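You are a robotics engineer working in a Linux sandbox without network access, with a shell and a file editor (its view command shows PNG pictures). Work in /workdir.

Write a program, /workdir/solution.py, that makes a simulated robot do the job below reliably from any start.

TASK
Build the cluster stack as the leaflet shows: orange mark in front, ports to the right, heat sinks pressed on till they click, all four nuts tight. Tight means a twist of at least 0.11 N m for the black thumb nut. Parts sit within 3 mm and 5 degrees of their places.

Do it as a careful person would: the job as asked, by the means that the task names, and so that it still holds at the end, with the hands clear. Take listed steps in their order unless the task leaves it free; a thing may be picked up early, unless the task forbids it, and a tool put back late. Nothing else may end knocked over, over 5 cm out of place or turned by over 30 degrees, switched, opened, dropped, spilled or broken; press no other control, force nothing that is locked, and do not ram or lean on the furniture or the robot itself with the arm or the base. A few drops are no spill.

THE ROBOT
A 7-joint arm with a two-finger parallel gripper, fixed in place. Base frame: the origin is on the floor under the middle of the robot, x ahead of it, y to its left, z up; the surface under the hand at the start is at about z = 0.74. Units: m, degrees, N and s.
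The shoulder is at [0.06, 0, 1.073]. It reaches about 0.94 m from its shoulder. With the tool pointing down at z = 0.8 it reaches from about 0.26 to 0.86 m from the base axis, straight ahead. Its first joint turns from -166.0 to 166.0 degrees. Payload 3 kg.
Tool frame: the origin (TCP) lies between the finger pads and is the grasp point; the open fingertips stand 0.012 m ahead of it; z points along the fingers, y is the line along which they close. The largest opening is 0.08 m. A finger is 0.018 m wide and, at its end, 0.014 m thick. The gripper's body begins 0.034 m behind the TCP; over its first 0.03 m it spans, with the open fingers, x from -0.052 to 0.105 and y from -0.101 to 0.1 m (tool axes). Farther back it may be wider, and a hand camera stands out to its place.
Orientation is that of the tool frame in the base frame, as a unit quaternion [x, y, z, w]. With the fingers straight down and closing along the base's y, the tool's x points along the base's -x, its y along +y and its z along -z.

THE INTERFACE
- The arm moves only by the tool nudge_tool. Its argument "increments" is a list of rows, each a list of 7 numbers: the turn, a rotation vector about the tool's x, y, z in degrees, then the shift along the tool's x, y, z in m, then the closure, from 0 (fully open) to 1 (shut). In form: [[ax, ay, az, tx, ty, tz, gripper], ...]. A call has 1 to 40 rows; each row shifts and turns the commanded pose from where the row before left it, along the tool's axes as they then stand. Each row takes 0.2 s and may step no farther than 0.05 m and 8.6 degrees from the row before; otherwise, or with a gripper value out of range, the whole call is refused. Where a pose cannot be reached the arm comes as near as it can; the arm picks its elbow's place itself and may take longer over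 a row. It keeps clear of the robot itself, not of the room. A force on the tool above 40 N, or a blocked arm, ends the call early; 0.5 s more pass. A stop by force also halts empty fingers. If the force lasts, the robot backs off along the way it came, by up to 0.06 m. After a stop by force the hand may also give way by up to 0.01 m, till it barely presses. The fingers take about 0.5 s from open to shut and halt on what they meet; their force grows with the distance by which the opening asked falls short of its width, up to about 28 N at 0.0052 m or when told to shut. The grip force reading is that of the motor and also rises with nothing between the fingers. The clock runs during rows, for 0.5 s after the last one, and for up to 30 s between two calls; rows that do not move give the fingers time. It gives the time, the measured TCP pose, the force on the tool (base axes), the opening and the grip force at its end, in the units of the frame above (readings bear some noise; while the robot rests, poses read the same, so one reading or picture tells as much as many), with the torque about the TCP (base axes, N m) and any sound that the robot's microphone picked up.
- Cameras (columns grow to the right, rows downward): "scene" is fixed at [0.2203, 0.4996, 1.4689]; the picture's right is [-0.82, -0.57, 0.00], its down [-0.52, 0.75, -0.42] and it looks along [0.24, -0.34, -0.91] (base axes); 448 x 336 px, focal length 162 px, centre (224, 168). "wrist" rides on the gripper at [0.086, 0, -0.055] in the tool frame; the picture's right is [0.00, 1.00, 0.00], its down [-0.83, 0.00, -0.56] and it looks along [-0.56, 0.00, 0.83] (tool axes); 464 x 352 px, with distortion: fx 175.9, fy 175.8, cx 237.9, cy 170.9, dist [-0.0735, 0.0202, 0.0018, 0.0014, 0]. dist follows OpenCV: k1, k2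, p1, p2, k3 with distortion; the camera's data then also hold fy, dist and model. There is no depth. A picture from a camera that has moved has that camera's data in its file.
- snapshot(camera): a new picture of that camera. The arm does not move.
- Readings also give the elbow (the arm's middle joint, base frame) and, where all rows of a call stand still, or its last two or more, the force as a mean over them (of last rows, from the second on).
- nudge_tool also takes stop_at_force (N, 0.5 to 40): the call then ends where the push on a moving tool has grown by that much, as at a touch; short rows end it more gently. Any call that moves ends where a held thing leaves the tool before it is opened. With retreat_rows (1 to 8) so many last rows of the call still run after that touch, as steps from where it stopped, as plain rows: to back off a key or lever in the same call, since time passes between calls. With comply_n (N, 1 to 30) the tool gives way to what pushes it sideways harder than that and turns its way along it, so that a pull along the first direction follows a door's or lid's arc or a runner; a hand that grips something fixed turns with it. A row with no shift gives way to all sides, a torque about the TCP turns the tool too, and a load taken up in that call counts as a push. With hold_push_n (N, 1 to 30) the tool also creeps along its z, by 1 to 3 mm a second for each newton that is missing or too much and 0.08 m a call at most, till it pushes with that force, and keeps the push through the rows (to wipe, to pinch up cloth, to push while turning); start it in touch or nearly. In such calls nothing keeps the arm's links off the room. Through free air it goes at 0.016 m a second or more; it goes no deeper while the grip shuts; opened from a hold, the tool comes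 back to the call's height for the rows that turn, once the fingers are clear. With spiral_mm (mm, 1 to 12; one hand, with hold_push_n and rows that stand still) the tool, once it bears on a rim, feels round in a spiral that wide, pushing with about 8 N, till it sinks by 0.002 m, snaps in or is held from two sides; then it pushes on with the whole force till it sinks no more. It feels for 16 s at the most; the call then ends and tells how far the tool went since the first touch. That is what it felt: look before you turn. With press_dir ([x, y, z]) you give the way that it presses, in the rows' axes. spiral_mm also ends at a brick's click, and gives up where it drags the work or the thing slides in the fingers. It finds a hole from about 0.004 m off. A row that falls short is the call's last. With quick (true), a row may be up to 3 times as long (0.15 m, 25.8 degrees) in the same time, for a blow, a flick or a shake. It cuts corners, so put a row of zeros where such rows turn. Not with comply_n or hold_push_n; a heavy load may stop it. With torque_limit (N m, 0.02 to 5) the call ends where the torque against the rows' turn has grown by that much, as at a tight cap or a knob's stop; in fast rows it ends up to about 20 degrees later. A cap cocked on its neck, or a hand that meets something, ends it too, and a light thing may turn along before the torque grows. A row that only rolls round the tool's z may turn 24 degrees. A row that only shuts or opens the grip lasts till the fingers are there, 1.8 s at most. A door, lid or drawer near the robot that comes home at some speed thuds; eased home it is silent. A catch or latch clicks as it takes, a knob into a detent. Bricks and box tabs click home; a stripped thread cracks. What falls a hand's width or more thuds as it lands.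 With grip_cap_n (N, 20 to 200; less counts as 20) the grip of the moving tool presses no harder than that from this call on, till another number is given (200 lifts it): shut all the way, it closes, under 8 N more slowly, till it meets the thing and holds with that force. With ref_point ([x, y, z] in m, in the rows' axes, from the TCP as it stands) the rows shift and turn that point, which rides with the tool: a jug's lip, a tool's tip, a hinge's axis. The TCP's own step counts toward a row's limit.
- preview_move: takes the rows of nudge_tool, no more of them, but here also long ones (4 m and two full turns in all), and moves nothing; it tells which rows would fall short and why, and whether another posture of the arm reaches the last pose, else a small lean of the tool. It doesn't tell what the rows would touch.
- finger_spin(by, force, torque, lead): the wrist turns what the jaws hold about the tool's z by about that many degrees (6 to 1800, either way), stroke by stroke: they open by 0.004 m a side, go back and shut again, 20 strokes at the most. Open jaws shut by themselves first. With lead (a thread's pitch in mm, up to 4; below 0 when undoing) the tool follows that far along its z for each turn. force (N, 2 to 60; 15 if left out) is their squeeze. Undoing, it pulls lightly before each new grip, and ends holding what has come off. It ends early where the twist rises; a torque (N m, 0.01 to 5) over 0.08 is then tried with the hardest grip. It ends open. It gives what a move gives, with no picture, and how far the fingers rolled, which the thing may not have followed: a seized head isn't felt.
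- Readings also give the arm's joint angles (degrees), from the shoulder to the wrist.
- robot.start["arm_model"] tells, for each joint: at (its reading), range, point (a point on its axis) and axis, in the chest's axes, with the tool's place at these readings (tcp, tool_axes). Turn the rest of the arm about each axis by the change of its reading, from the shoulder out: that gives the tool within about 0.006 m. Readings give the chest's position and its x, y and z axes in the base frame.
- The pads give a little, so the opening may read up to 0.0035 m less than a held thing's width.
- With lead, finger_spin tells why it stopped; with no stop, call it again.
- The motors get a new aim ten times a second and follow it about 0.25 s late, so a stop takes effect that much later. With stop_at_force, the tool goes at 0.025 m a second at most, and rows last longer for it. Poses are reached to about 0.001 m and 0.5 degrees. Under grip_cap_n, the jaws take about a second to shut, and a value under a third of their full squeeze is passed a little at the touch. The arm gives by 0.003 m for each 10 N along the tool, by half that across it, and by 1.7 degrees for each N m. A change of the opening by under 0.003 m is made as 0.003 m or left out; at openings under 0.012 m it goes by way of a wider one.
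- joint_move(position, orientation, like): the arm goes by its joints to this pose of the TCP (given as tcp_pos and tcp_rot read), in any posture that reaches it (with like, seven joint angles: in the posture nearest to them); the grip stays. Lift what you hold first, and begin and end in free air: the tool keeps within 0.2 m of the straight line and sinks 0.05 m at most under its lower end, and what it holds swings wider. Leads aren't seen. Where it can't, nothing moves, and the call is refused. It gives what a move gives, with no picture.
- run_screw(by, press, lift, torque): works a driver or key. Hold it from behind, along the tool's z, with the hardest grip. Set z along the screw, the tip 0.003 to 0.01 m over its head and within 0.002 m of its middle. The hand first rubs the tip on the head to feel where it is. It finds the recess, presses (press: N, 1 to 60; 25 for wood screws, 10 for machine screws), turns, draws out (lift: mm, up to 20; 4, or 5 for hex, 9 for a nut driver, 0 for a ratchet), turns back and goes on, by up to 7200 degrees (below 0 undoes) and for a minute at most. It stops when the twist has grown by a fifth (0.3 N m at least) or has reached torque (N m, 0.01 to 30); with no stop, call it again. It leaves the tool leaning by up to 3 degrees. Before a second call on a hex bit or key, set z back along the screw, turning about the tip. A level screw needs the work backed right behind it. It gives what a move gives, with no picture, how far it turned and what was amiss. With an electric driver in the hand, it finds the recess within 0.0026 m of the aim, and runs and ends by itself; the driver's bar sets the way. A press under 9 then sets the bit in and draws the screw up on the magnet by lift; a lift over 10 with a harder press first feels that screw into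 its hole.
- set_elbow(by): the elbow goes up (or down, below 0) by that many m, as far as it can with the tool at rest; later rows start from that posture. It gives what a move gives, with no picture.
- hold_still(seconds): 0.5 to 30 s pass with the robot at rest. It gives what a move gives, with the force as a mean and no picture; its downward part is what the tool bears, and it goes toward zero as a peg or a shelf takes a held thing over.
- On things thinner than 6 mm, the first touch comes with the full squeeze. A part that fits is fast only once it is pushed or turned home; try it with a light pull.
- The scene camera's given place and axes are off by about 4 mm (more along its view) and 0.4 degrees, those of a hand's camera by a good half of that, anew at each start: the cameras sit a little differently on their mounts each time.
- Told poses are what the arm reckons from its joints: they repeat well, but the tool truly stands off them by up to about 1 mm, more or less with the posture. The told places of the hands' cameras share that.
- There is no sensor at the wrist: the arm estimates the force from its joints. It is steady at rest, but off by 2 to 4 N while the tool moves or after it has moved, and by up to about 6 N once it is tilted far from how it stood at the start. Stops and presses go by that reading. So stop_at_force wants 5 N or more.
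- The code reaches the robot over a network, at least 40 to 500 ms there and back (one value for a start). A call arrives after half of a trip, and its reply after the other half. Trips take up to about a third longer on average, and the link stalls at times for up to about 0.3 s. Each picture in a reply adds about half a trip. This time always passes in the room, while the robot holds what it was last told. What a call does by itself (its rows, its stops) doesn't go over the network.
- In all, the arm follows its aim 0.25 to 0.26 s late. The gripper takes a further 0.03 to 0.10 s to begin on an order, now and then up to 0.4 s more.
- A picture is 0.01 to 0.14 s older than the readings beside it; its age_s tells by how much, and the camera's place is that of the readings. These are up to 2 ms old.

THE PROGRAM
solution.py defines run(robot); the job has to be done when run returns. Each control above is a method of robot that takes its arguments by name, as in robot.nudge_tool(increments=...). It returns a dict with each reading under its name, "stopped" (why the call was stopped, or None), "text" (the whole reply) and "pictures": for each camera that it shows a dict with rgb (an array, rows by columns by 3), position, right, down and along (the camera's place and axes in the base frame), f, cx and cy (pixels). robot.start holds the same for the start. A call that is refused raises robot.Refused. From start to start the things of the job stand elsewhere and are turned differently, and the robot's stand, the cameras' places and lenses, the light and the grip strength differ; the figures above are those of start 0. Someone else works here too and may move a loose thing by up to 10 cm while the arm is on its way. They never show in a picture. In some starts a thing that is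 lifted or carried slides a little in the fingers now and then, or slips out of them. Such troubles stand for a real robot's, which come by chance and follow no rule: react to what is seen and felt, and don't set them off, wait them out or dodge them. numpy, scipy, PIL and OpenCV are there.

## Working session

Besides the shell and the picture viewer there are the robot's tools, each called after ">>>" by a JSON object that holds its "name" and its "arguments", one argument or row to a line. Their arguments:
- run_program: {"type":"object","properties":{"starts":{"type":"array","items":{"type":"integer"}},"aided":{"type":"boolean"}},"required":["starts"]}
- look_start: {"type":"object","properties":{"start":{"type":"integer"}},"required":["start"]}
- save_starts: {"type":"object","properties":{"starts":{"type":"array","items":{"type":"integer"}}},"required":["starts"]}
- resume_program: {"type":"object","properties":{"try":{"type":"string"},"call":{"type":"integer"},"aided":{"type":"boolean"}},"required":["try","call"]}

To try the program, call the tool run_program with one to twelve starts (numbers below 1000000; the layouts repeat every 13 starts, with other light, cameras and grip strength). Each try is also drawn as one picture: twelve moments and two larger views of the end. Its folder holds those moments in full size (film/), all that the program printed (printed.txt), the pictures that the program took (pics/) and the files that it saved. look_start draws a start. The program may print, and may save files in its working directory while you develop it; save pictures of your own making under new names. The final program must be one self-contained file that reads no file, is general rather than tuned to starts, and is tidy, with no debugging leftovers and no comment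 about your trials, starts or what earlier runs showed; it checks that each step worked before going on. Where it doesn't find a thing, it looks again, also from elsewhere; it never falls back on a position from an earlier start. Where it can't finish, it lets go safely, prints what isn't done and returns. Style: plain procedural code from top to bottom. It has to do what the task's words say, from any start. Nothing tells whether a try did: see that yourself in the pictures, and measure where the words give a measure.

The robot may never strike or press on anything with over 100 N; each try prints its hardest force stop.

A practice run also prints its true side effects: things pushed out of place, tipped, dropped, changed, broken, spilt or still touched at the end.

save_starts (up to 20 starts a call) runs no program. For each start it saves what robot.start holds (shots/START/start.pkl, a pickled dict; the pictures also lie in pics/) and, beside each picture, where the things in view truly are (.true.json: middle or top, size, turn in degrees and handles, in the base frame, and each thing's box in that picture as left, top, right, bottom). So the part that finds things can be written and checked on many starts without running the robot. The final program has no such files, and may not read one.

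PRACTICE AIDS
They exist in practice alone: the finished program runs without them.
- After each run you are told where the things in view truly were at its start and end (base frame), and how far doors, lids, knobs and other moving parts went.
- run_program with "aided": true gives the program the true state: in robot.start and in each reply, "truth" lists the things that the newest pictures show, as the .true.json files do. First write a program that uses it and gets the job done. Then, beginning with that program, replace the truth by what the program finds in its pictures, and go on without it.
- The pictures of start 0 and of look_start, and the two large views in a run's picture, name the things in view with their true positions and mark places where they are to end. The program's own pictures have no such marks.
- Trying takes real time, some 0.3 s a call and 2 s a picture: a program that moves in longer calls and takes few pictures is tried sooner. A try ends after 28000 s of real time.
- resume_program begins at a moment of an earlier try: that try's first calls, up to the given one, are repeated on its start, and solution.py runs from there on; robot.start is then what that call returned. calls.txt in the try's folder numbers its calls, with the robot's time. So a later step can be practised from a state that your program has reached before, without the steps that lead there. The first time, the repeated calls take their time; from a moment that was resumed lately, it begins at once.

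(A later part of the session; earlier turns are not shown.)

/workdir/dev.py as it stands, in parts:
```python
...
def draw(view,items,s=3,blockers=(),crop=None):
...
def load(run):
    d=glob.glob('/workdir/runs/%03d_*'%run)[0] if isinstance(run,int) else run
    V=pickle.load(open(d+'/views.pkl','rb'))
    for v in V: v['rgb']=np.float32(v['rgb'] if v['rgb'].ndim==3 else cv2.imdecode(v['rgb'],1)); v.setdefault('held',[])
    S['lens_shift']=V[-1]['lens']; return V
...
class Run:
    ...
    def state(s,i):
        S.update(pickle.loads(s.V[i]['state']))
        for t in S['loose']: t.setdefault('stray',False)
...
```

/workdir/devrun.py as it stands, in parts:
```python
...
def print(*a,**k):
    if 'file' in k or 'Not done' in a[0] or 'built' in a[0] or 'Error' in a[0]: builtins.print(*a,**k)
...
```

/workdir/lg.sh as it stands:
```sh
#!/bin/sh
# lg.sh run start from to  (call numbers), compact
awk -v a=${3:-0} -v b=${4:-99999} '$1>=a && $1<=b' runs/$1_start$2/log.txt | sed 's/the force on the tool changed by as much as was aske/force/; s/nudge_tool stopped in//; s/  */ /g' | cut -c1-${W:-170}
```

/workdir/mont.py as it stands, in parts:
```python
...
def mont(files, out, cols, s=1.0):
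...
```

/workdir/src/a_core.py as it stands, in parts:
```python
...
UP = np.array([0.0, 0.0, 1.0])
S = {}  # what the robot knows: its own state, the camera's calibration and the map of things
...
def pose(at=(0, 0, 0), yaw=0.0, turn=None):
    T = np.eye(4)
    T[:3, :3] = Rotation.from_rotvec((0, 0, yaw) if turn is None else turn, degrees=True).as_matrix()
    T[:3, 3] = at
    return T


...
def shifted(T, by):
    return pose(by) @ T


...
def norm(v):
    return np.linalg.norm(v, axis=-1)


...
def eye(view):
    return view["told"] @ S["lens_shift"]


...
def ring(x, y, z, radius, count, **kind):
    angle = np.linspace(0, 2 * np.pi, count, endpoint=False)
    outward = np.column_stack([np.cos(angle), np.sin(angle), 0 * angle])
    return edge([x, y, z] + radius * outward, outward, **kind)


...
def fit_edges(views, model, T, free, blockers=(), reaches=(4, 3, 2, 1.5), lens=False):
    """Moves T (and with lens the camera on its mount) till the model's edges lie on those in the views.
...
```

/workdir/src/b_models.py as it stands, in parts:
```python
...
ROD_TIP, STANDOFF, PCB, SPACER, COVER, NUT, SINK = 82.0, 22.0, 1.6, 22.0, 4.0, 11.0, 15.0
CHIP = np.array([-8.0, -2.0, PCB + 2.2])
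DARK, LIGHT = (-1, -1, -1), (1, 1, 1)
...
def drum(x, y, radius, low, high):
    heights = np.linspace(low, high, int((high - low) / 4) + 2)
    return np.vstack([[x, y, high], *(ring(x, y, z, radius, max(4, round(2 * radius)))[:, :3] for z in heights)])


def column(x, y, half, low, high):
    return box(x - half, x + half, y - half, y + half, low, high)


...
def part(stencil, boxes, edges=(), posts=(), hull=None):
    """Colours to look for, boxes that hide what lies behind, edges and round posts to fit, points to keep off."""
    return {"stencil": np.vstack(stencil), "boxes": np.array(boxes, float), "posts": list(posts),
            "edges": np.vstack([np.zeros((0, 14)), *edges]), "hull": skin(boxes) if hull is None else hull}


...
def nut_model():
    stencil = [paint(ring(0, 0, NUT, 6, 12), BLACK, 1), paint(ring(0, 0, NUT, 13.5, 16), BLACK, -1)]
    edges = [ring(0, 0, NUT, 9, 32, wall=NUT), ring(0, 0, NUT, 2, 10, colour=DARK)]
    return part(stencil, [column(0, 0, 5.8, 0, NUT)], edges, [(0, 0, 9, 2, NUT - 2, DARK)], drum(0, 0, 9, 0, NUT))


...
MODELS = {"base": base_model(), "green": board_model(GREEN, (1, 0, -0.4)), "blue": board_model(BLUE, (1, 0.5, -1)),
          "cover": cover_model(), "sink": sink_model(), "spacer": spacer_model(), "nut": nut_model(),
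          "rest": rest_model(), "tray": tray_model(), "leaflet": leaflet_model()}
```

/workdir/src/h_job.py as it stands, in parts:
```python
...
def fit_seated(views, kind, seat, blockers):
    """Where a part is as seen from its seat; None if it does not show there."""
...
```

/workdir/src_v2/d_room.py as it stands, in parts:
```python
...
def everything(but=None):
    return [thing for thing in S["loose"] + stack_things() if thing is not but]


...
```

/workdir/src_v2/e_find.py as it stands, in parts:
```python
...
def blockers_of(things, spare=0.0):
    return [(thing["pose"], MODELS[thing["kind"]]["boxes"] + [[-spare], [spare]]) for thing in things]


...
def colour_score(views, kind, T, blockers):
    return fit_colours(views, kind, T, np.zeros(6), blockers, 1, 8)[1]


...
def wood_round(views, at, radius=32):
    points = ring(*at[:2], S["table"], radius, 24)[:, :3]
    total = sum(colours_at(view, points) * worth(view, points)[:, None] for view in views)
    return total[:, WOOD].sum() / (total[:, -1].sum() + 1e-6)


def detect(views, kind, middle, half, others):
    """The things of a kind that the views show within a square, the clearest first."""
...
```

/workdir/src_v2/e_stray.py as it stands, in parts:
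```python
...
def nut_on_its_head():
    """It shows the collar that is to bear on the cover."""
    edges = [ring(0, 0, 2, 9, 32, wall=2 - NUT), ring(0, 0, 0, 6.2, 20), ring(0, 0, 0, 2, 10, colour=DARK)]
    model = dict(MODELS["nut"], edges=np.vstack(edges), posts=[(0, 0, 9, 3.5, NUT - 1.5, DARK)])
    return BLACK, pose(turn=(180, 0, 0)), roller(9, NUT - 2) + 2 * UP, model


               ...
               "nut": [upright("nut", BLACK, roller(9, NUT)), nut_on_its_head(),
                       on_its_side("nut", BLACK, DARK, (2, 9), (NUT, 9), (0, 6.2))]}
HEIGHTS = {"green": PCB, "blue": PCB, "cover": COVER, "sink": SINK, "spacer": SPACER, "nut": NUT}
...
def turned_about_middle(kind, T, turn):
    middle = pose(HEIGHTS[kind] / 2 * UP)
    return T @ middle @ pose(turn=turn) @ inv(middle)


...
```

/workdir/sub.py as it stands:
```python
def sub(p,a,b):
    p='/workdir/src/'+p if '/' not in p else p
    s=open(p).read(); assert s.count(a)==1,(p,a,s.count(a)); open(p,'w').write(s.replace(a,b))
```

```bash
cd /workdir; cat > t1.py <<'E'
from dev import *
ims=[]
for st,idx,at in ((62,(268,269,270),(667,371)),(62,(295,296,297),(539.8,540)),(54,(254,255,256),(410.4,427)),(62,(255,256,257),(626.5,408))):
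    r=Run(30,st); r.state(idx[-1]); V=[r[i] for i in idx]; S['misses']=[]; S['mishaps']=0
    T0=pose((*at,S['table']))
    others=[t for t in everything() if norm(t['pose'][:2,3]-T0[:2,3])>12]
    print('map',[(t['pose'][:3,3],t['score'],t['stray']) for t in S['loose'] if norm(t['pose'][:2,3]-T0[:2,3])<25])
    T,s=fit_edges(V,MODELS['nut'],T0,[2,2,.7,0,0,0],blockers_of(others),(3,2,1.5))
    print(st,idx,T[:3,3],s,'colour',colour_score(V,'nut',T,blockers_of(others)),'wood',wood_round(V,T[:3,3]),[(t['pose'][:3,3],t['score']) for t in detect(V,'nut',T0[:3,3],110,others)])
    ims+=[draw(v,[(MODELS['nut'],T)],6,crop=300) for v in V]+[draw(V[1],[(dict(MODELS['nut'],edges=MODELS['nut']['edges'][::8],posts=[]),T)],6,crop=300)]
mont.mont(ims,'v/a.png',4,1)
E
python3 t1.py
```

```text
map [(array([668.21, 370.14, 740.  ]), np.float64(1.5629963452722337), False)]
62 (268, 269, 270) [668.18 370.53 739.57] 0.6616541353383458 colour 0.9310136051266877 wood 0.999999950379458 [(array([668.45, 370.28, 740.  ]), np.float64(1.538788353810801))]
map [(array([542.41, 533.77, 740.  ]), np.float64(1.6153662002331095), False)]
62 (295, 296, 297) [539.42 540.12 739.98] 0.3787878787878788 colour 0.30492203119962596 wood 0.9995171802141302 [(array([542.85, 534.47, 740.  ]), np.float64(1.586106787226694))]
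map [(array([409.87, 425.85, 740.  ]), np.float64(1.6194914562557354), False)]
54 (254, 255, 256) [410.51 426.16 739.33] 0.8515625 colour 0.4365062436255014 wood 0.6480736299912412 []
map [(array([626.38, 408.23, 740.  ]), np.float64(1.6926088947148434), False)]
62 (255, 256, 257) [626.59 407.95 739.48] 0.7272727272727273 colour 0.8556451001287477 wood 0.9999999505485032 [(array([626.48, 407.88, 740.  ]), np.float64(1.4922203132997642))]
```

View /workdir/v/a.png

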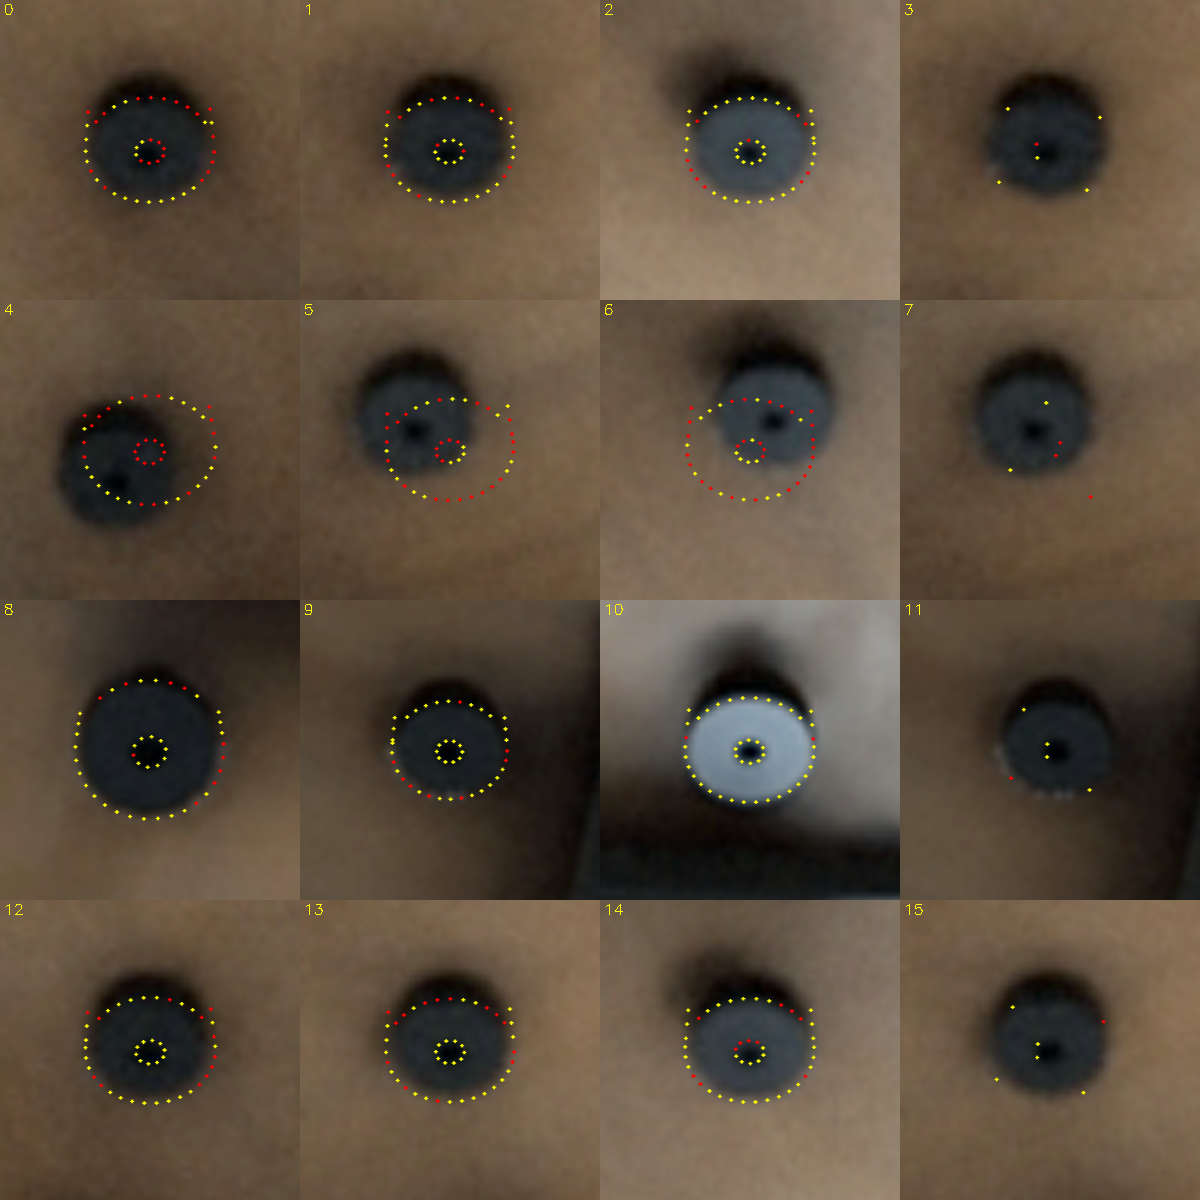

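```bash
cd /workdir; cat > nutt2.py <<'E'
from dev import *
import os
def up(R,h=2): return dict(MODELS['nut'],edges=np.vstack([ring(0,0,NUT,R,32,wall=NUT),ring(0,0,NUT,h,10,colour=DARK)]),posts=[(0,0,R,2,NUT-2,DARK)])
def fl(R,r=6.2): return dict(MODELS['nut'],edges=np.vstack([ring(0,0,2,R,32,wall=2-NUT),ring(0,0,0,r,20),ring(0,0,0,2,10,colour=DARK)]),posts=[(0,0,R,3.5,NUT-1.5,DARK)])
if not os.path.exists('nutcases.pk'):
  C=[]
  for run,sts in ((30,(53,54,68,56,57,58,59,61,62,63,64,65)),(28,(46,47,48,52))):
    for st in sts:
      r=Run(run,st); i=0
      while i<len(r.V)-3:
        if r.V[i]['tag'].endswith('locate') and r.V[i+2]['tag'].endswith('locate'):
            L=[t for k in (0,1,2) for t in r.V[i+k]['truth'] or [] if 'nut' in t['name'] and t['centre'][2]<.75 and t['tilt'] in (0,180) and norm(np.array(t['centre'][:2])*1000-r.V[i+1]['tool'][:2,3])<25]
            if L: C.append((st,i,L[0]['tilt'],np.array(L[0]['centre'])*1000,[r.V[k] for k in (i,i+1,i+2)]))
            i+=3
        else: i+=1
  pickle.dump(C,open('nutcases.pk','wb'))
C=pickle.load(open('nutcases.pk','rb'))
for st,i,tl,at,V in C:
    S.update(pickle.loads(V[-1]['state'])); V=[dict(v,rgb=np.float32(cv2.imdecode(v['rgb'],1))) for v in V]
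    T0=pose((*at[:2],S['table'])); bl=blockers_of([t for t in everything() if norm(t['pose'][:2,3]-at[:2])>14]); o=''
    for R in (9,8.75,8.5):
        T,s=fit_edges(V,up(R),T0,[2,2,1.5,0,0,0],bl,(3,2,1.5))
        T2,s2=fit_edges(V,fl(R,R-2.8),shifted(turned_about_middle('nut',T,(180,0,0)),1.5*UP),[2,2,1.5,0,0,0],bl,(3,2,1.5))
        o+=' | %.2f z%4.1f fl %.2f z%4.1f'%(s,T[2,3]-S['table'],s2,T2[2,3]-S['table']-11)
    print(st,i,'%3d'%tl,o)
E
python3 nutt2.py
```

```text
53 220   0  | 0.91 z-0.3 fl 0.62 z 1.6 | 0.96 z-0.2 fl 0.60 z 1.7 | 0.94 z-0.2 fl 0.58 z 1.7
53 234   0  | 0.87 z-0.7 fl 0.61 z 1.1 | 0.95 z-0.6 fl 0.62 z 1.2 | 0.95 z-0.5 fl 0.65 z 1.3
53 262   0  | 0.86 z-0.4 fl 0.60 z 1.1 | 0.93 z-0.3 fl 0.64 z 1.4 | 0.92 z-0.2 fl 0.62 z 1.5
53 276   0  | 0.89 z-0.1 fl 0.59 z 1.8 | 0.92 z-0.0 fl 0.64 z 1.8 | 0.94 z 0.0 fl 0.64 z 1.7
54 240   0  | 0.90 z-0.1 fl 0.63 z 1.7 | 0.96 z-0.0 fl 0.62 z 1.9 | 0.95 z-0.0 fl 0.59 z 1.7
54 254   0  | 0.83 z-0.9 fl 0.63 z 0.7 | 0.92 z-0.6 fl 0.66 z 0.9 | 0.95 z-0.5 fl 0.66 z 1.0
54 261   0  | 0.83 z-0.5 fl 0.57 z 1.1 | 0.97 z-0.5 fl 0.63 z 1.3 | 0.97 z-0.5 fl 0.59 z 1.3
54 274   0  | 0.92 z-0.5 fl 0.57 z 1.1 | 0.92 z-0.4 fl 0.58 z 1.4 | 0.95 z-0.3 fl 0.60 z 1.5
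54 283   0  | 0.93 z-0.7 fl 0.60 z 0.8 | 0.97 z-0.7 fl 0.59 z 1.2 | 0.96 z-0.6 fl 0.61 z 1.2
54 295   0  | 0.90 z-0.6 fl 0.62 z 0.8 | 0.95 z-0.5 fl 0.63 z 1.2 | 0.96 z-0.5 fl 0.61 z 1.4
68 218   0  | 0.94 z-0.1 fl 0.59 z 1.7 | 0.98 z 0.1 fl 0.62 z 2.0 | 0.98 z 0.2 fl 0.59 z 2.1
68 231   0  | 0.90 z-0.1 fl 0.63 z 1.8 | 0.95 z-0.0 fl 0.65 z 1.8 | 0.95 z 0.0 fl 0.65 z 1.8
68 247   0  | 0.89 z-0.3 fl 0.57 z 1.4 | 0.95 z-0.1 fl 0.63 z 1.8 | 0.97 z-0.0 fl 0.59 z 1.9
68 259   0  | 0.92 z-0.1 fl 0.67 z 1.9 | 0.98 z-0.1 fl 0.64 z 2.0 | 0.96 z 0.0 fl 0.60 z 2.0
56 256   0  | 0.91 z-0.4 fl 0.53 z 1.2 | 0.95 z-0.2 fl 0.54 z 1.5 | 0.96 z-0.1 fl 0.54 z 1.6
56 269   0  | 0.93 z-0.4 fl 0.63 z 1.3 | 0.98 z-0.4 fl 0.64 z 1.4 | 0.98 z-0.3 fl 0.62 z 1.4
56 296   0  | 0.89 z-0.3 fl 0.57 z 1.4 | 0.98 z-0.2 fl 0.58 z 1.7 | 0.98 z-0.1 fl 0.59 z 1.7
56 309   0  | 0.83 z-0.3 fl 0.53 z 1.4 | 0.95 z-0.2 fl 0.58 z 1.6 | 0.95 z-0.1 fl 0.58 z 1.7
57 412   0  | 0.77 z 0.0 fl 0.52 z 1.8 | 0.85 z 0.1 fl 0.55 z 1.9 | 0.84 z 0.1 fl 0.57 z 1.8
57 433   0  | 0.77 z-0.5 fl 0.59 z 1.5 | 0.84 z-0.3 fl 0.63 z 1.7 | 0.87 z-0.1 fl 0.61 z 1.9
57 444   0  | 0.77 z-0.4 fl 0.55 z 1.1 | 0.87 z-0.1 fl 0.61 z 1.5 | 0.90 z-0.1 fl 0.58 z 1.7
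57 466   0  | 0.77 z-0.2 fl 0.58 z 1.5 | 0.86 z-0.1 fl 0.60 z 1.6 | 0.91 z 0.1 fl 0.61 z 1.8
58 297   0  | 0.87 z-0.3 fl 0.54 z 1.4 | 0.94 z-0.2 fl 0.62 z 1.6 | 0.98 z-0.1 fl 0.63 z 1.7
58 311   0  | 0.81 z-0.1 fl 0.56 z 1.6 | 0.92 z 0.1 fl 0.65 z 2.0 | 0.96 z 0.2 fl 0.66 z 2.0
58 322   0  | 0.85 z-0.2 fl 0.58 z 1.3 | 0.94 z-0.1 fl 0.66 z 1.6 | 0.99 z-0.0 fl 0.65 z 1.8
58 336   0  | 0.74 z 0.1 fl 0.60 z 2.5 | 0.88 z 0.2 fl 0.64 z 2.3 | 0.95 z 0.2 fl 0.59 z 2.2
58 343   0  | 0.78 z-0.1 fl 0.54 z 1.6 | 0.91 z 0.0 fl 0.63 z 1.9 | 0.95 z 0.1 fl 0.65 z 2.0
59 219   0  | 0.89 z-0.5 fl 0.59 z 1.4 | 0.96 z-0.4 fl 0.61 z 1.5 | 0.96 z-0.4 fl 0.61 z 1.5
59 231   0  | 0.90 z-0.3 fl 0.60 z 1.3 | 0.98 z-0.2 fl 0.64 z 1.7 | 0.97 z-0.2 fl 0.61 z 1.7
59 243   0  | 0.95 z-0.4 fl 0.69 z 1.5 | 0.98 z-0.4 fl 0.69 z 1.5 | 0.94 z-0.4 fl 0.66 z 1.5
59 256   0  | 0.96 z-0.1 fl 0.63 z 1.7 | 0.98 z-0.0 fl 0.66 z 1.9 | 0.95 z-0.0 fl 0.65 z 1.8
61 246   0  | 0.86 z-0.1 fl 0.64 z 1.6 | 0.97 z-0.0 fl 0.66 z 1.8 | 0.98 z 0.1 fl 0.66 z 1.9
61 270   0  | 0.92 z-0.3 fl 0.54 z 1.5 | 0.94 z-0.2 fl 0.56 z 1.8 | 0.97 z-0.0 fl 0.58 z 1.9
61 286   0  | 0.91 z-0.5 fl 0.61 z 1.3 | 0.95 z-0.4 fl 0.63 z 1.5 | 0.95 z-0.3 fl 0.60 z 1.5
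61 301   0  | 0.89 z 0.0 fl 0.59 z 1.6 | 0.95 z 0.2 fl 0.63 z 2.1 | 0.98 z 0.3 fl 0.67 z 2.2
62 255   0  | 0.74 z-0.7 fl 0.55 z 1.1 | 0.87 z-0.5 fl 0.61 z 1.3 | 0.93 z-0.4 fl 0.61 z 1.4
62 268   0  | 0.68 z-0.6 fl 0.55 z 1.2 | 0.81 z-0.3 fl 0.59 z 1.7 | 0.89 z-0.2 fl 0.64 z 1.7
62 283   0  | 0.69 z-0.6 fl 0.52 z 1.4 | 0.83 z-0.3 fl 0.62 z 1.7 | 0.84 z-0.2 fl 0.60 z 1.6
62 295   0  | 0.66 z-0.2 fl 0.56 z 1.9 | 0.81 z 0.1 fl 0.61 z 2.2 | 0.88 z 0.2 fl 0.64 z 2.2
62 329   0  | 0.68 z-0.5 fl 0.55 z 1.3 | 0.81 z-0.3 fl 0.63 z 1.4 | 0.90 z-0.2 fl 0.65 z 1.4
62 338   0  | 0.73 z-0.6 fl 0.55 z 1.3 | 0.81 z-0.6 fl 0.61 z 1.2 | 0.82 z-0.7 fl 0.60 z 1.0
62 350   0  | 0.73 z-0.4 fl 0.61 z 1.3 | 0.81 z-0.3 fl 0.62 z 1.4 | 0.86 z-0.3 fl 0.68 z 1.4
63 237   0  | 0.93 z-0.4 fl 0.57 z 1.6 | 0.98 z-0.4 fl 0.59 z 1.6 | 0.97 z-0.3 fl 0.58 z 1.6
63 250   0  | 0.93 z-0.3 fl 0.63 z 1.6 | 0.95 z-0.3 fl 0.60 z 1.6 | 0.97 z-0.2 fl 0.63 z 1.7
63 261   0  | 0.92 z-0.4 fl 0.58 z 1.3 | 0.97 z-0.3 fl 0.61 z 1.7 | 0.94 z-0.2 fl 0.59 z 1.7
63 275   0  | 0.93 z-0.5 fl 0.61 z 1.3 | 0.97 z-0.3 fl 0.62 z 1.5 | 0.98 z-0.3 fl 0.64 z 1.6
63 301   0  | 0.97 z-0.5 fl 0.63 z 1.4 | 0.96 z-0.4 fl 0.60 z 1.5 | 0.97 z-0.4 fl 0.58 z 1.5
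64 351   0  | 0.80 z 0.1 fl 0.59 z 1.8 | 0.87 z 0.2 fl 0.61 z 2.0 | 0.87 z 0.2 fl 0.58 z 1.9
64 369   0  | 0.73 z-0.1 fl 0.59 z 1.5 | 0.86 z-0.1 fl 0.61 z 1.6 | 0.89 z 0.1 fl 0.62 z 1.7
64 383   0  | 0.75 z-0.3 fl 0.56 z 1.6 | 0.87 z-0.0 fl 0.60 z 1.8 | 0.87 z 0.0 fl 0.63 z 1.7
64 397   0  | 0.76 z-0.1 fl 0.63 z 1.9 | 0.88 z-0.1 fl 0.68 z 1.8 | 0.90 z-0.0 fl 0.71 z 1.8
64 405   0  | 0.71 z-0.1 fl 0.54 z 1.8 | 0.83 z-0.0 fl 0.63 z 1.9 | 0.90 z 0.1 fl 0.60 z 1.9
65 232   0  | 0.77 z-0.0 fl 0.59 z 1.6 | 0.87 z 0.2 fl 0.58 z 2.0 | 0.90 z 0.4 fl 0.60 z 2.2
65 250   0  | 0.77 z-0.0 fl 0.63 z 1.5 | 0.92 z 0.1 fl 0.64 z 2.0 | 0.97 z 0.2 fl 0.65 z 2.1
65 267   0  | 0.82 z 0.3 fl 0.56 z 2.1 | 0.92 z 0.4 fl 0.59 z 2.2 | 0.92 z 0.5 fl 0.64 z 2.3
65 296   0  | 0.77 z-0.0 fl 0.56 z 1.6 | 0.94 z 0.0 fl 0.63 z 1.8 | 0.94 z 0.1 fl 0.61 z 1.7
46 257   0  | 0.94 z 0.1 fl 0.59 z 1.6 | 0.97 z 0.1 fl 0.55 z 1.9 | 0.98 z 0.2 fl 0.54 z 2.1
46 273   0  | 0.87 z-0.0 fl 0.61 z 1.7 | 0.92 z 0.0 fl 0.58 z 1.8 | 0.97 z 0.0 fl 0.57 z 1.8
46 287   0  | 0.86 z-0.2 fl 0.60 z 1.4 | 0.94 z-0.0 fl 0.60 z 1.7 | 0.96 z 0.0 fl 0.58 z 1.8
46 298   0  | 0.88 z 0.0 fl 0.60 z 1.7 | 0.92 z 0.1 fl 0.60 z 1.9 | 0.96 z 0.1 fl 0.61 z 1.9
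46 311   0  | 0.89 z 0.1 fl 0.59 z 1.7 | 0.97 z 0.1 fl 0.61 z 2.0 | 0.97 z 0.2 fl 0.61 z 2.1
47 295   0  | 0.87 z-0.2 fl 0.69 z 1.6 | 0.98 z-0.0 fl 0.71 z 2.0 | 1.00 z 0.0 fl 0.69 z 2.0
47 310   0  | 0.92 z-0.2 fl 0.66 z 1.3 | 0.98 z-0.1 fl 0.68 z 1.7 | 0.97 z-0.0 fl 0.66 z 1.8
47 326   0  | 0.85 z-0.2 fl 0.66 z 1.5 | 0.95 z 0.0 fl 0.72 z 1.9 | 0.99 z 0.1 fl 0.68 z 2.0
47 362   0  | 0.88 z-0.0 fl 0.63 z 1.5 | 0.96 z 0.1 fl 0.65 z 1.9 | 0.97 z 0.3 fl 0.66 z 2.0
47 375 180  | 0.74 z-1.9 fl 0.69 z 0.5 | 0.83 z-1.9 fl 0.82 z 0.4 | 0.82 z-1.8 fl 0.80 z 0.3
47 385 180  | 0.73 z-2.0 fl 0.78 z 0.1 | 0.81 z-1.9 fl 0.83 z 0.1 | 0.82 z-1.7 fl 0.83 z 0.1
47 399 180  | 0.73 z-2.0 fl 0.79 z 0.0 | 0.83 z-1.8 fl 0.81 z 0.2 | 0.84 z-1.8 fl 0.80 z 0.1
47 415 180  | 0.76 z-2.0 fl 0.77 z 0.2 | 0.83 z-2.0 fl 0.83 z 0.1 | 0.83 z-1.9 fl 0.84 z 0.1
47 422 180  | 0.73 z-1.8 fl 0.80 z 0.2 | 0.80 z-2.0 fl 0.81 z 0.1 | 0.80 z-1.9 fl 0.84 z 0.1
47 430 180  | 0.71 z-1.4 fl 0.78 z 0.3 | 0.84 z-1.8 fl 0.83 z 0.2 | 0.84 z-1.8 fl 0.81 z 0.1
47 447 180  | 0.80 z-1.5 fl 0.83 z 0.3 | 0.84 z-1.8 fl 0.86 z 0.2 | 0.81 z-1.8 fl 0.80 z 0.2
47 456 180  | 0.74 z-1.8 fl 0.73 z 0.1 | 0.84 z-1.7 fl 0.80 z 0.2 | 0.82 z-1.7 fl 0.79 z 0.2
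47 475 180  | 0.68 z-1.4 fl 0.77 z 0.5 | 0.85 z-1.6 fl 0.86 z 0.4 | 0.83 z-1.8 fl 0.83 z 0.2
47 483 180  | 0.78 z-1.7 fl 0.82 z 0.4 | 0.84 z-1.9 fl 0.85 z 0.2 | 0.83 z-1.9 fl 0.81 z 0.1
47 498 180  | 0.65 z-1.3 fl 0.74 z 0.4 | 0.83 z-1.8 fl 0.83 z 0.3 | 0.86 z-1.9 fl 0.83 z 0.1
47 506 180  | 0.75 z-1.7 fl 0.75 z 0.1 | 0.83 z-1.9 fl 0.83 z-0.0 | 0.81 z-1.9 fl 0.82 z 0.1
47 515 180  | 0.66 z-1.3 fl 0.77 z 0.6 | 0.85 z-1.6 fl 0.84 z 0.3 | 0.85 z-1.8 fl 0.83 z 0.2
48 306   0  | 0.86 z-0.6 fl 0.55 z 1.3 | 0.90 z-0.5 fl 0.57 z 1.4 | 0.97 z-0.4 fl 0.63 z 1.4
48 319   0  | 0.90 z-0.5 fl 0.63 z 1.4 | 0.94 z-0.4 fl 0.62 z 1.5 | 0.98 z-0.4 fl 0.64 z 1.5
48 328   0  | 0.88 z-0.8 fl 0.60 z 0.9 | 0.94 z-0.6 fl 0.61 z 1.2 | 0.97 z-0.5 fl 0.61 z 1.3
48 341 180  | 0.67 z-2.0 fl 0.69 z-0.0 | 0.80 z-2.2 fl 0.80 z-0.2 | 0.82 z-2.2 fl 0.80 z-0.3
48 485 180  | 0.64 z-2.4 fl 0.63 z-0.4 | 0.79 z-2.3 fl 0.75 z-0.4 | 0.81 z-2.2 fl 0.78 z-0.3
52 305   0  | 0.84 z-0.3 fl 0.62 z 1.3 | 0.96 z-0.3 fl 0.67 z 1.5 | 0.97 z-0.2 fl 0.69 z 1.5
52 317   0  | 0.90 z-0.2 fl 0.61 z 1.3 | 0.97 z-0.1 fl 0.64 z 1.7 | 0.98 z-0.0 fl 0.63 z 1.8
52 330   0  | 0.90 z-0.5 fl 0.63 z 1.1 | 0.97 z-0.4 fl 0.67 z 1.4 | 0.98 z-0.3 fl 0.66 z 1.5
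52 342   0  | 0.92 z-0.2 fl 0.63 z 1.3 | 0.96 z-0.2 fl 0.66 z 1.6 | 0.98 z-0.1 fl 0.67 z 1.7
```

```bash
cd /workdir; cat > ed1.py <<'E'
from sub import sub
sub('b_models.py','''    edges = [ring(0, 0, NUT, 9, 32, wall=NUT), ring(0, 0, NUT, 2, 10, colour=DARK)]
    return part(stencil, [column(0, 0, 5.8, 0, NUT)], edges, [(0, 0, 9, 2, NUT - 2, DARK)], drum(0, 0, 9, 0, NUT))''',
'''    edges = [ring(0, 0, NUT, KNURL, 32, wall=NUT), ring(0, 0, NUT, 2, 10, colour=DARK)]
    return part(stencil, [column(0, 0, 5.8, 0, NUT)], edges, [(0, 0, KNURL, 2, NUT - 2, DARK)], drum(0, 0, 9, 0, NUT))''')
sub('b_models.py','''CHIP = np''','''KNURL = 8.55  # the radius of a nut's outline
CHIP = np''')
sub('e_stray.py','''    edges = [ring(0, 0, 2, 9, 32, wall=2 - NUT), ring(0, 0, 0, 6.2, 20), ring(0, 0, 0, 2, 10, colour=DARK)]
    model = dict(MODELS["nut"], edges=np.vstack(edges), posts=[(0, 0, 9, 3.5, NUT - 1.5, DARK)])''','''    edges = [ring(0, 0, 2, KNURL, 32, wall=2 - NUT), ring(0, 0, 0, 5.8, 20), ring(0, 0, 0, 2, 10, colour=DARK)]
    model = dict(MODELS["nut"], edges=np.vstack(edges), posts=[(0, 0, KNURL, 3.5, NUT - 1.5, DARK)])''')
sub('e_stray.py','''DARK, (2, 9), (NUT, 9), (0, 6.2))''','''DARK, (2, KNURL), (NUT, KNURL), (0, 5.8))''')
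E
python3 ed1.py
cat > seatt.py <<'E'
from dev import *
import os,sys
if not os.path.exists('seatcases.pk'):
  C=[]
  for run,sts in ((30,(53,54,68,56,57,58,59,61,62,63,64,65)),):
    for st in sts:
      r=Run(run,st)
      for l in open(r.d+'/log.txt'):
        w=l.split()
        if len(w)>5 and w[2]=='fit_seated' and w[5] in('nut','spacer'):
            i=int(w[4][1:]); C.append((st,i,w[5],l.strip()[-50:],[r.V[k] for k in (i-2,i-1,i)]))
  pickle.dump(C,open('seatcases.pk','wb'))
C=pickle.load(open('seatcases.pk','rb')); kind=sys.argv[1]; M0=MODELS[kind]
def sp(R): return dict(M0,edges=np.vstack([ring(0,0,SPACER,R,24),ring(0,0,SPACER,2.3,12,colour=DARK),ring(0,0,0,R,16,weight=.4)]),posts=[(0,0,R,3,SPACER-2,(0,0,0))])
res={}
for st,i,k,l,V in C:
    if k!=kind: continue
    S.update(pickle.loads(V[-1]['state'])); V=[dict(v,rgb=np.float32(cv2.imdecode(v['rgb'],1))) for v in V]
    seat=S['stack'][-1][1]; S['stack']=S['stack'][:-1]; bl=blockers_of(everything()); o=''
    for R in (6,5.8,5.6) if kind=='spacer' else (0,):
        if R: MODELS[kind]=sp(R)
        off=fit_seated(V,kind,seat,bl); cs=colour_score(V,kind,S['base']['pose']@seat@(off if off is not None else np.eye(4)),bl)
        res.setdefault((R,st),[]).append([S['support'],cs,np.nan if off is None else off[2,3]])
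        if off is None: print(st,i,R,'None %.2f %.2f'%(S['support'],cs),l)
for k in sorted(res): a=np.array(res[k]); print(k,'sup',a[:,0].min().round(2),a[:,0].mean().round(2),'col',a[:,1].min().round(2),a[:,1].mean().round(2),'sum min',(a[:,0]+a[:,1]).min().round(2),'z',np.nanmin(a[:,2]).round(1),np.nanmax(a[:,2]).round(1))
E
python3 seatt.py nut; python3 seatt.py spacer
```

```text
54 253 0 None 0.36 0.19 eated -> v253 nut [-0.1  0.1 -0.4] y-0.0 t0.0 0.72
57 423 0 None 0.84 0.08 1024 1692    fit_seated -> v423 nut None 0.64
58 310 0 None 0.34 0.32 eated -> v310 nut [-0.1 -0.  -1. ] y-0.0 t0.0 0.52
58 335 0 None 0.48 0.59 eated -> v335 nut [-0.1 -0.3 -1.9] y-0.0 t0.0 0.57
59 230 0 None 0.41 0.40 eated -> v230 nut [ 0.4 -0.5 -0.1] y-0.0 t0.0 0.70
59 255 0 None 0.51 0.40 eated -> v255 nut [ 0.1 -0.5 -0.5] y-0.0 t0.0 0.69
62 294 0 None 0.52 0.44 seated -> v294 nut [-0.2 -0.1 -1.4] y0.0 t0.0 0.47
62 349 0 None 0.47 0.20 seated -> v349 nut [ 0.1  0.3 -0.6] y0.0 t0.0 0.49
63 271 0 None 0.36 0.00 679 1703    fit_seated -> v271 nut None 0.30
63 315 0 None 0.37 0.15 seated -> v315 nut [-0.2  0.3 -1.1] y0.0 t0.0 0.67
65 266 0 None 0.47 0.42 eated -> v266 nut [ 0.  -0.  -1.3] y-0.0 t0.0 0.64
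65 280 0 None 0.47 0.19 eated -> v280 nut [ 0.1  0.2 -1.1] y-0.0 t0.0 0.56
(0, 53) sup 0.75 0.85 col 0.54 0.74 sum min 1.44 z -1.3 -1.1
(0, 54) sup 0.36 0.78 col 0.19 0.82 sum min 0.55 z -0.5 0.5
(0, 56) sup 0.72 0.83 col 0.32 0.75 sum min 1.21 z -0.7 -0.2
(0, 57) sup 0.61 0.71 col 0.08 0.77 sum min 0.92 z -1.5 -0.8
(0, 58) sup 0.34 0.74 col 0.32 0.76 sum min 0.66 z -1.3 -0.9
(0, 59) sup 0.41 0.76 col 0.4 0.77 sum min 0.81 z -2.3 0.1
(0, 61) sup 0.75 0.86 col 0.55 0.75 sum min 1.43 z -0.6 -0.1
(0, 62) sup 0.47 0.66 col 0.2 0.67 sum min 0.66 z -1.0 -0.7
(0, 63) sup 0.36 0.76 col 0.0 0.67 sum min 0.36 z -1.8 -0.4
(0, 64) sup 0.62 0.73 col 0.43 0.82 sum min 1.21 z -1.6 -0.4
(0, 65) sup 0.47 0.74 col 0.19 0.71 sum min 0.66 z -1.4 -0.2
(0, 68) sup 0.81 0.85 col 0.42 0.75 sum min 1.26 z -0.8 -0.3
56 210 5.6 None 0.61 0.43 ed -> v210 spacer [-0.5 -0.1 -0.6] y-0.0 t0.0 0.86
57 287 6 None 0.57 -0.06 682 1034    fit_seated -> v287 spacer None 0.43
57 287 5.8 None 0.61 -0.06 682 1034    fit_seated -> v287 spacer None 0.43
57 287 5.6 None 0.61 -0.06 682 1034    fit_seated -> v287 spacer None 0.43
57 347 6 None 0.39 -0.10 832 1252    fit_seated -> v347 spacer None 0.43
57 347 5.8 None 0.47 -0.10 832 1252    fit_seated -> v347 spacer None 0.43
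57 347 5.6 None 0.48 -0.10 832 1252    fit_seated -> v347 spacer None 0.43
57 363 5.6 None 0.58 0.09 ted -> v363 spacer [-0.3 -0.3 -0.9] y0.0 t0.0 0.75
58 242 6 None 0.54 -0.06 596  893    fit_seated -> v242 spacer None 0.44
58 242 5.8 None 0.50 -0.06 596  893    fit_seated -> v242 spacer None 0.44
58 242 5.6 None 0.47 -0.06 596  893    fit_seated -> v242 spacer None 0.44
62 227 5.8 None 0.73 0.22 ted -> v227 spacer [-0.  -0.5  0. ] y0.0 t0.0 0.75
62 227 5.6 None 0.72 0.22 ted -> v227 spacer [-0.  -0.5  0. ] y0.0 t0.0 0.75
64 240 5.8 None 0.71 0.30 ed -> v240 spacer [-1.2 -0.4 -0. ] y-0.0 t0.0 0.79
64 240 5.6 None 0.62 0.30 ed -> v240 spacer [-1.2 -0.4 -0. ] y-0.0 t0.0 0.79
64 280 6 None 0.44 0.02 657  988    fit_seated -> v280 spacer None 0.35
64 280 5.8 None 0.37 0.02 657  988    fit_seated -> v280 spacer None 0.35
64 280 5.6 None 0.38 0.02 657  988    fit_seated -> v280 spacer None 0.35
65 208 5.8 None 0.73 0.17 ed -> v208 spacer [-0.5 -0.2 -0.4] y-0.0 t0.0 0.85
65 208 5.6 None 0.73 0.17 ed -> v208 spacer [-0.5 -0.2 -0.4] y-0.0 t0.0 0.85
(5.6, 53) sup 0.68 0.8 col -0.08 0.6 sum min 0.78 z -1.4 -0.2
(5.6, 54) sup 0.77 0.81 col 0.39 0.66 sum min 1.18 z -0.9 -0.2
(5.6, 56) sup 0.58 0.71 col 0.43 0.57 sum min 1.03 z -0.8 0.5
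(5.6, 57) sup 0.48 0.67 col -0.1 0.48 sum min 0.38 z -0.8 -0.1
(5.6, 58) sup 0.47 0.77 col -0.06 0.55 sum min 0.41 z -1.2 0.2
(5.6, 59) sup 0.77 0.82 col 0.22 0.58 sum min 0.99 z -0.6 0.3
(5.6, 61) sup 0.79 0.87 col 0.54 0.73 sum min 1.41 z -0.6 1.7
(5.6, 62) sup 0.65 0.72 col 0.22 0.64 sum min 0.94 z -1.0 0.6
(5.6, 63) sup 0.7 0.77 col 0.48 0.63 sum min 1.27 z -1.1 -0.2
(5.6, 64) sup 0.38 0.69 col 0.02 0.57 sum min 0.4 z -0.8 0.1
(5.6, 65) sup 0.68 0.76 col 0.17 0.6 sum min 0.9 z -0.8 0.5
(5.6, 68) sup 0.8 0.84 col 0.07 0.58 sum min 0.88 z -0.7 0.2
(5.8, 53) sup 0.79 0.86 col -0.08 0.6 sum min 0.71 z -1.2 -0.2
(5.8, 54) sup 0.88 0.91 col 0.39 0.66 sum min 1.27 z -0.8 -0.4
(5.8, 56) sup 0.71 0.81 col 0.43 0.57 sum min 1.18 z -0.9 0.2
(5.8, 57) sup 0.47 0.76 col -0.1 0.52 sum min 0.37 z -1.0 -0.2
(5.8, 58) sup 0.5 0.81 col -0.06 0.55 sum min 0.43 z -1.2 -0.0
(5.8, 59) sup 0.87 0.9 col 0.21 0.57 sum min 1.09 z -0.5 -0.2
(5.8, 61) sup 0.86 0.94 col 0.64 0.74 sum min 1.51 z -0.6 -0.0
(5.8, 62) sup 0.73 0.79 col 0.22 0.64 sum min 0.95 z -0.9 -0.2
(5.8, 63) sup 0.83 0.89 col 0.48 0.63 sum min 1.39 z -1.1 -0.3
(5.8, 64) sup 0.37 0.78 col 0.02 0.57 sum min 0.4 z -0.8 -0.0
(5.8, 65) sup 0.73 0.85 col 0.17 0.61 sum min 0.9 z -0.6 0.3
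(5.8, 68) sup 0.88 0.91 col 0.05 0.58 sum min 0.93 z -0.5 -0.0
(6, 53) sup 0.87 0.91 col -0.08 0.59 sum min 0.78 z -1.1 -0.2
(6, 54) sup 0.86 0.93 col 0.38 0.65 sum min 1.25 z -0.7 -0.3
(6, 56) sup 0.77 0.88 col 0.43 0.56 sum min 1.23 z -0.9 0.2
(6, 57) sup 0.39 0.8 col -0.1 0.52 sum min 0.29 z -1.0 -0.1
(6, 58) sup 0.54 0.86 col -0.06 0.55 sum min 0.48 z -1.2 -0.4
(6, 59) sup 0.9 0.93 col 0.22 0.57 sum min 1.14 z -0.4 -0.1
(6, 61) sup 0.89 0.94 col 0.64 0.74 sum min 1.53 z -0.5 -0.2
(6, 62) sup 0.8 0.86 col 0.23 0.64 sum min 1.03 z -0.9 -0.1
(6, 63) sup 0.87 0.92 col 0.49 0.62 sum min 1.42 z -1.0 -0.2
(6, 64) sup 0.44 0.84 col 0.02 0.57 sum min 0.46 z -0.8 0.1
(6, 65) sup 0.82 0.9 col 0.24 0.61 sum min 1.05 z -0.5 0.3
(6, 68) sup 0.9 0.93 col 0.07 0.58 sum min 0.99 z -0.6 -0.1
```

```bash
cd /workdir; sed -i "s/    seat=S\['stack'\]\[-1\]\[1\]; /    track_stack(V); seat=S['stack'][-1][1]; /; s/for R in (6,5.8,5.6)/for R in (6,)/" seatt.py; python3 seatt.py nut;  W=160 sh lg.sh 030 63 655 740; W=160 sh lg.sh 030 57 1010 1060
```

```text
57 423 0 None 0.83 0.06 1024 1692    fit_seated -> v423 nut None 0.64
63 271 0 None 0.35 0.00 679 1703    fit_seated -> v271 nut None 0.30
(0, 53) sup 0.74 0.84 col 0.55 0.74 sum min 1.44 z -1.4 -1.1
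(0, 54) sup 0.79 0.85 col 0.52 0.85 sum min 1.32 z -0.6 0.5
(0, 56) sup 0.79 0.85 col 0.33 0.75 sum min 1.23 z -0.6 -0.3
(0, 57) sup 0.59 0.71 col 0.06 0.77 sum min 0.89 z -1.5 -1.0
(0, 58) sup 0.8 0.85 col 0.65 0.88 sum min 1.52 z -1.6 -0.9
(0, 59) sup 0.81 0.89 col 0.74 0.87 sum min 1.68 z -0.6 0.2
(0, 61) sup 0.85 0.88 col 0.54 0.75 sum min 1.42 z -1.2 0.2
(0, 62) sup 0.66 0.72 col 0.71 0.82 sum min 1.37 z -1.0 -0.5
(0, 63) sup 0.35 0.82 col 0.0 0.7 sum min 0.35 z -1.1 -0.3
(0, 64) sup 0.62 0.73 col 0.43 0.82 sum min 1.24 z -1.2 -0.4
(0, 65) sup 0.77 0.83 col 0.58 0.81 sum min 1.43 z -1.5 -0.2
(0, 68) sup 0.81 0.87 col 0.42 0.75 sum min 1.28 z -0.8 -0.3
 657 1665 locate -> nut [563.6 320.1 739.7] y0.0 t0.0 s1.46
 657 1665 plan_grasp -> grasp w18 slant0 lean0 lead8.0 r0 k0 gap15.0 reach196 c0.0
 670 1683 ! row 6: the held thing left the tool; the commanded pose is F [-1.1, -0.2, 1.0] w 0.0 at [563.7 319.8 784.8] q7 -28.7 Tz 0.1 -0.21
 670 1685 MISHAP it slipped out of the fingers v269
 670 1685 recover v269 
 672 1688 install v269 nut [-39. 22. 73.2] real 2091
 679 1703 fit_stack -> v271 n3 [ 0.1 0.2 -0.1] y-0.0 t0.0 0.93
 679 1703 fit_seated -> v271 nut None 0.30
 679 1703 find_astray v272 STRAY nut [563.9 320.3 769.4] y0.1 t0.4 s2.00 |true d[ -0.9 -0.3 -29.9] t0 y7.0
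 685 1717 detect_strays -> v272-274 STRAY nut [563.8 317.2 739.6] y118.0 t0.0 s1.59 |true d[ 0.2 -0.2 -0.1] t0 y6.0
 685 1717 find_astray -> STRAY nut [563.8 317.2 739.6] y118.0 t0.0 s1.59 |true d[ 0.2 -0.2 -0.1] t0 y6.0
 685 1717 MISHAP it is not on its seat v275
 685 1717 recover v275 
 686 1727 install v275 nut [-39. 22. 73.2] real 2124
 692 1740 locate -> nut [563.9 317.2 739.6] y0.0 t0.0 s1.42
 692 1740 plan_grasp -> grasp w18 slant0 lean0 lead8.0 r0 k0 gap15.0 reach198 c0.0
 700 1754 grip v280 moved 0.52 sup 1.00 [ 0.4 0.1 15.2] lean 0.6
 702 1759 fit_stack -> v281 n1 [-0.1 -0.1 0. ] y0.2 t0.0 0.99
 704 1761 line_up -> v283
 705 1761 ! row 9: force F [0.0, -1.3, 3.0] w 0.0171 at [393.3 598.6 832.4] q7 -19.2 Tz 0.07 -0.02
 706 1765 ! finger_spin None F [-1.8, -1.2, 1.5] w 0.0284 at [393.5 598.4 829.6] 1050.0 q7 118.8 Tz -0.02 -0.12
 707 1824 ! finger_spin None F [-2.0, -1.4, 1.1] w 0.0281 at [392.8 599.4 827.2] 1070.0 q7 115.6 Tz -0.12 -0.18
 708 1892 ! finger_spin None F [-1.5, -2.3, 0.8] w 0.0281 at [392.2 599.4 826.2] 900.0 q7 116.4 Tz -0.18 -0.03
 710 1964 spin -> False
 717 1977 fit_stack -> v285 n3 [-1.1 -0.1 0. ] y-0.1 t0.0 0.92
 717 1977 fit_seated -> v285 nut [-0.2 0.2 -1.7] y0.0 t0.0 0.76
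 717 1977 install v286 nut [ 39. -22. 73.2] real 2603
 717 1977 search v286 nut
 717 1977 survey v286 330
1010 1523 fit_stack -> v419 n1 [ 0.5 -0.3 0. ] y-0.1 t0.0 0.84
1012 1524 line_up -> v421
1014 1527 ! finger_spin None F [-0.2, -3.4, -1.3] w 0.0272 at [679.6 319.3 829.9] 1220.0 q7 109.2 Tz -0.05 -0.21
1015 1596 ! finger_spin the twist at the wrist rose to the torque asked for F [1.7, -3.1, 0.0] w 0.0279 at [679.2 319.2 829. ] 969.0 q7 -41.2 Tz -0.21 -0.24
1017 1679 spin -> True
1024 1692 fit_stack -> v423 n3 [0.2 1. 0. ] y0.1 t0.0 0.77
1024 1692 fit_seated -> v423 nut None 0.64
1024 1692 find_astray v424 STRAY nut [679.3 319.1 817.2] y8.4 t0.1 s2.00 |true d[-0.3 1.9 -4.7] t0 y-23.0
1030 1702 fit_stack -> v426 n3 [ 0.2 -0.1 0. ] y-0.1 t0.0 0.78
1030 1702 detect_strays -> v424-426 
1036 1720 fit_stack -> v429 n3 [ 0.8 -0.7 0. ] y-0.3 t0.0 0.79
1036 1720 detect_strays -> v424-429 
1036 1720 find_astray -> nut [826.5 80.3 740. ] y0.0 t0.0 s1.60
1036 1720 MISHAP it is not on its seat v430
1036 1720 recover v430 
1037 1732 install v430 nut [39. 22. 73.2] real 2554
1044 1744 fit_stack -> v432 n3 [-0.9 0.3 0.1] y0.2 t0.0 0.83
1044 1744 fit_seated -> v432 nut [-0.4 0.1 -1.1] y0.0 t0.0 0.53
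1044 1744 install v433 nut [-39. -22. 73.2] real 2563
1050 1754 fit_stack -> v435 n3 [-1.1 -0.4 -0.2] y0.2 t0.0 0.91
1050 1754 locate -> nut [680.9 174.6 739.7] y0.0 t0.0 s1.42
1050 1754 plan_grasp -> grasp w18 slant0 lean0 lead8.0 r0 k0 gap12.1 reach149 c0.0
1058 1766 grip v438 moved 0.41 sup 0.96 [-0.2 0.1 14.8] lean 0.6
1060 1768 fit_stack -> v439 n1 [-0.6 -0.1 0. ] y0.3 t0.0 0.97
```

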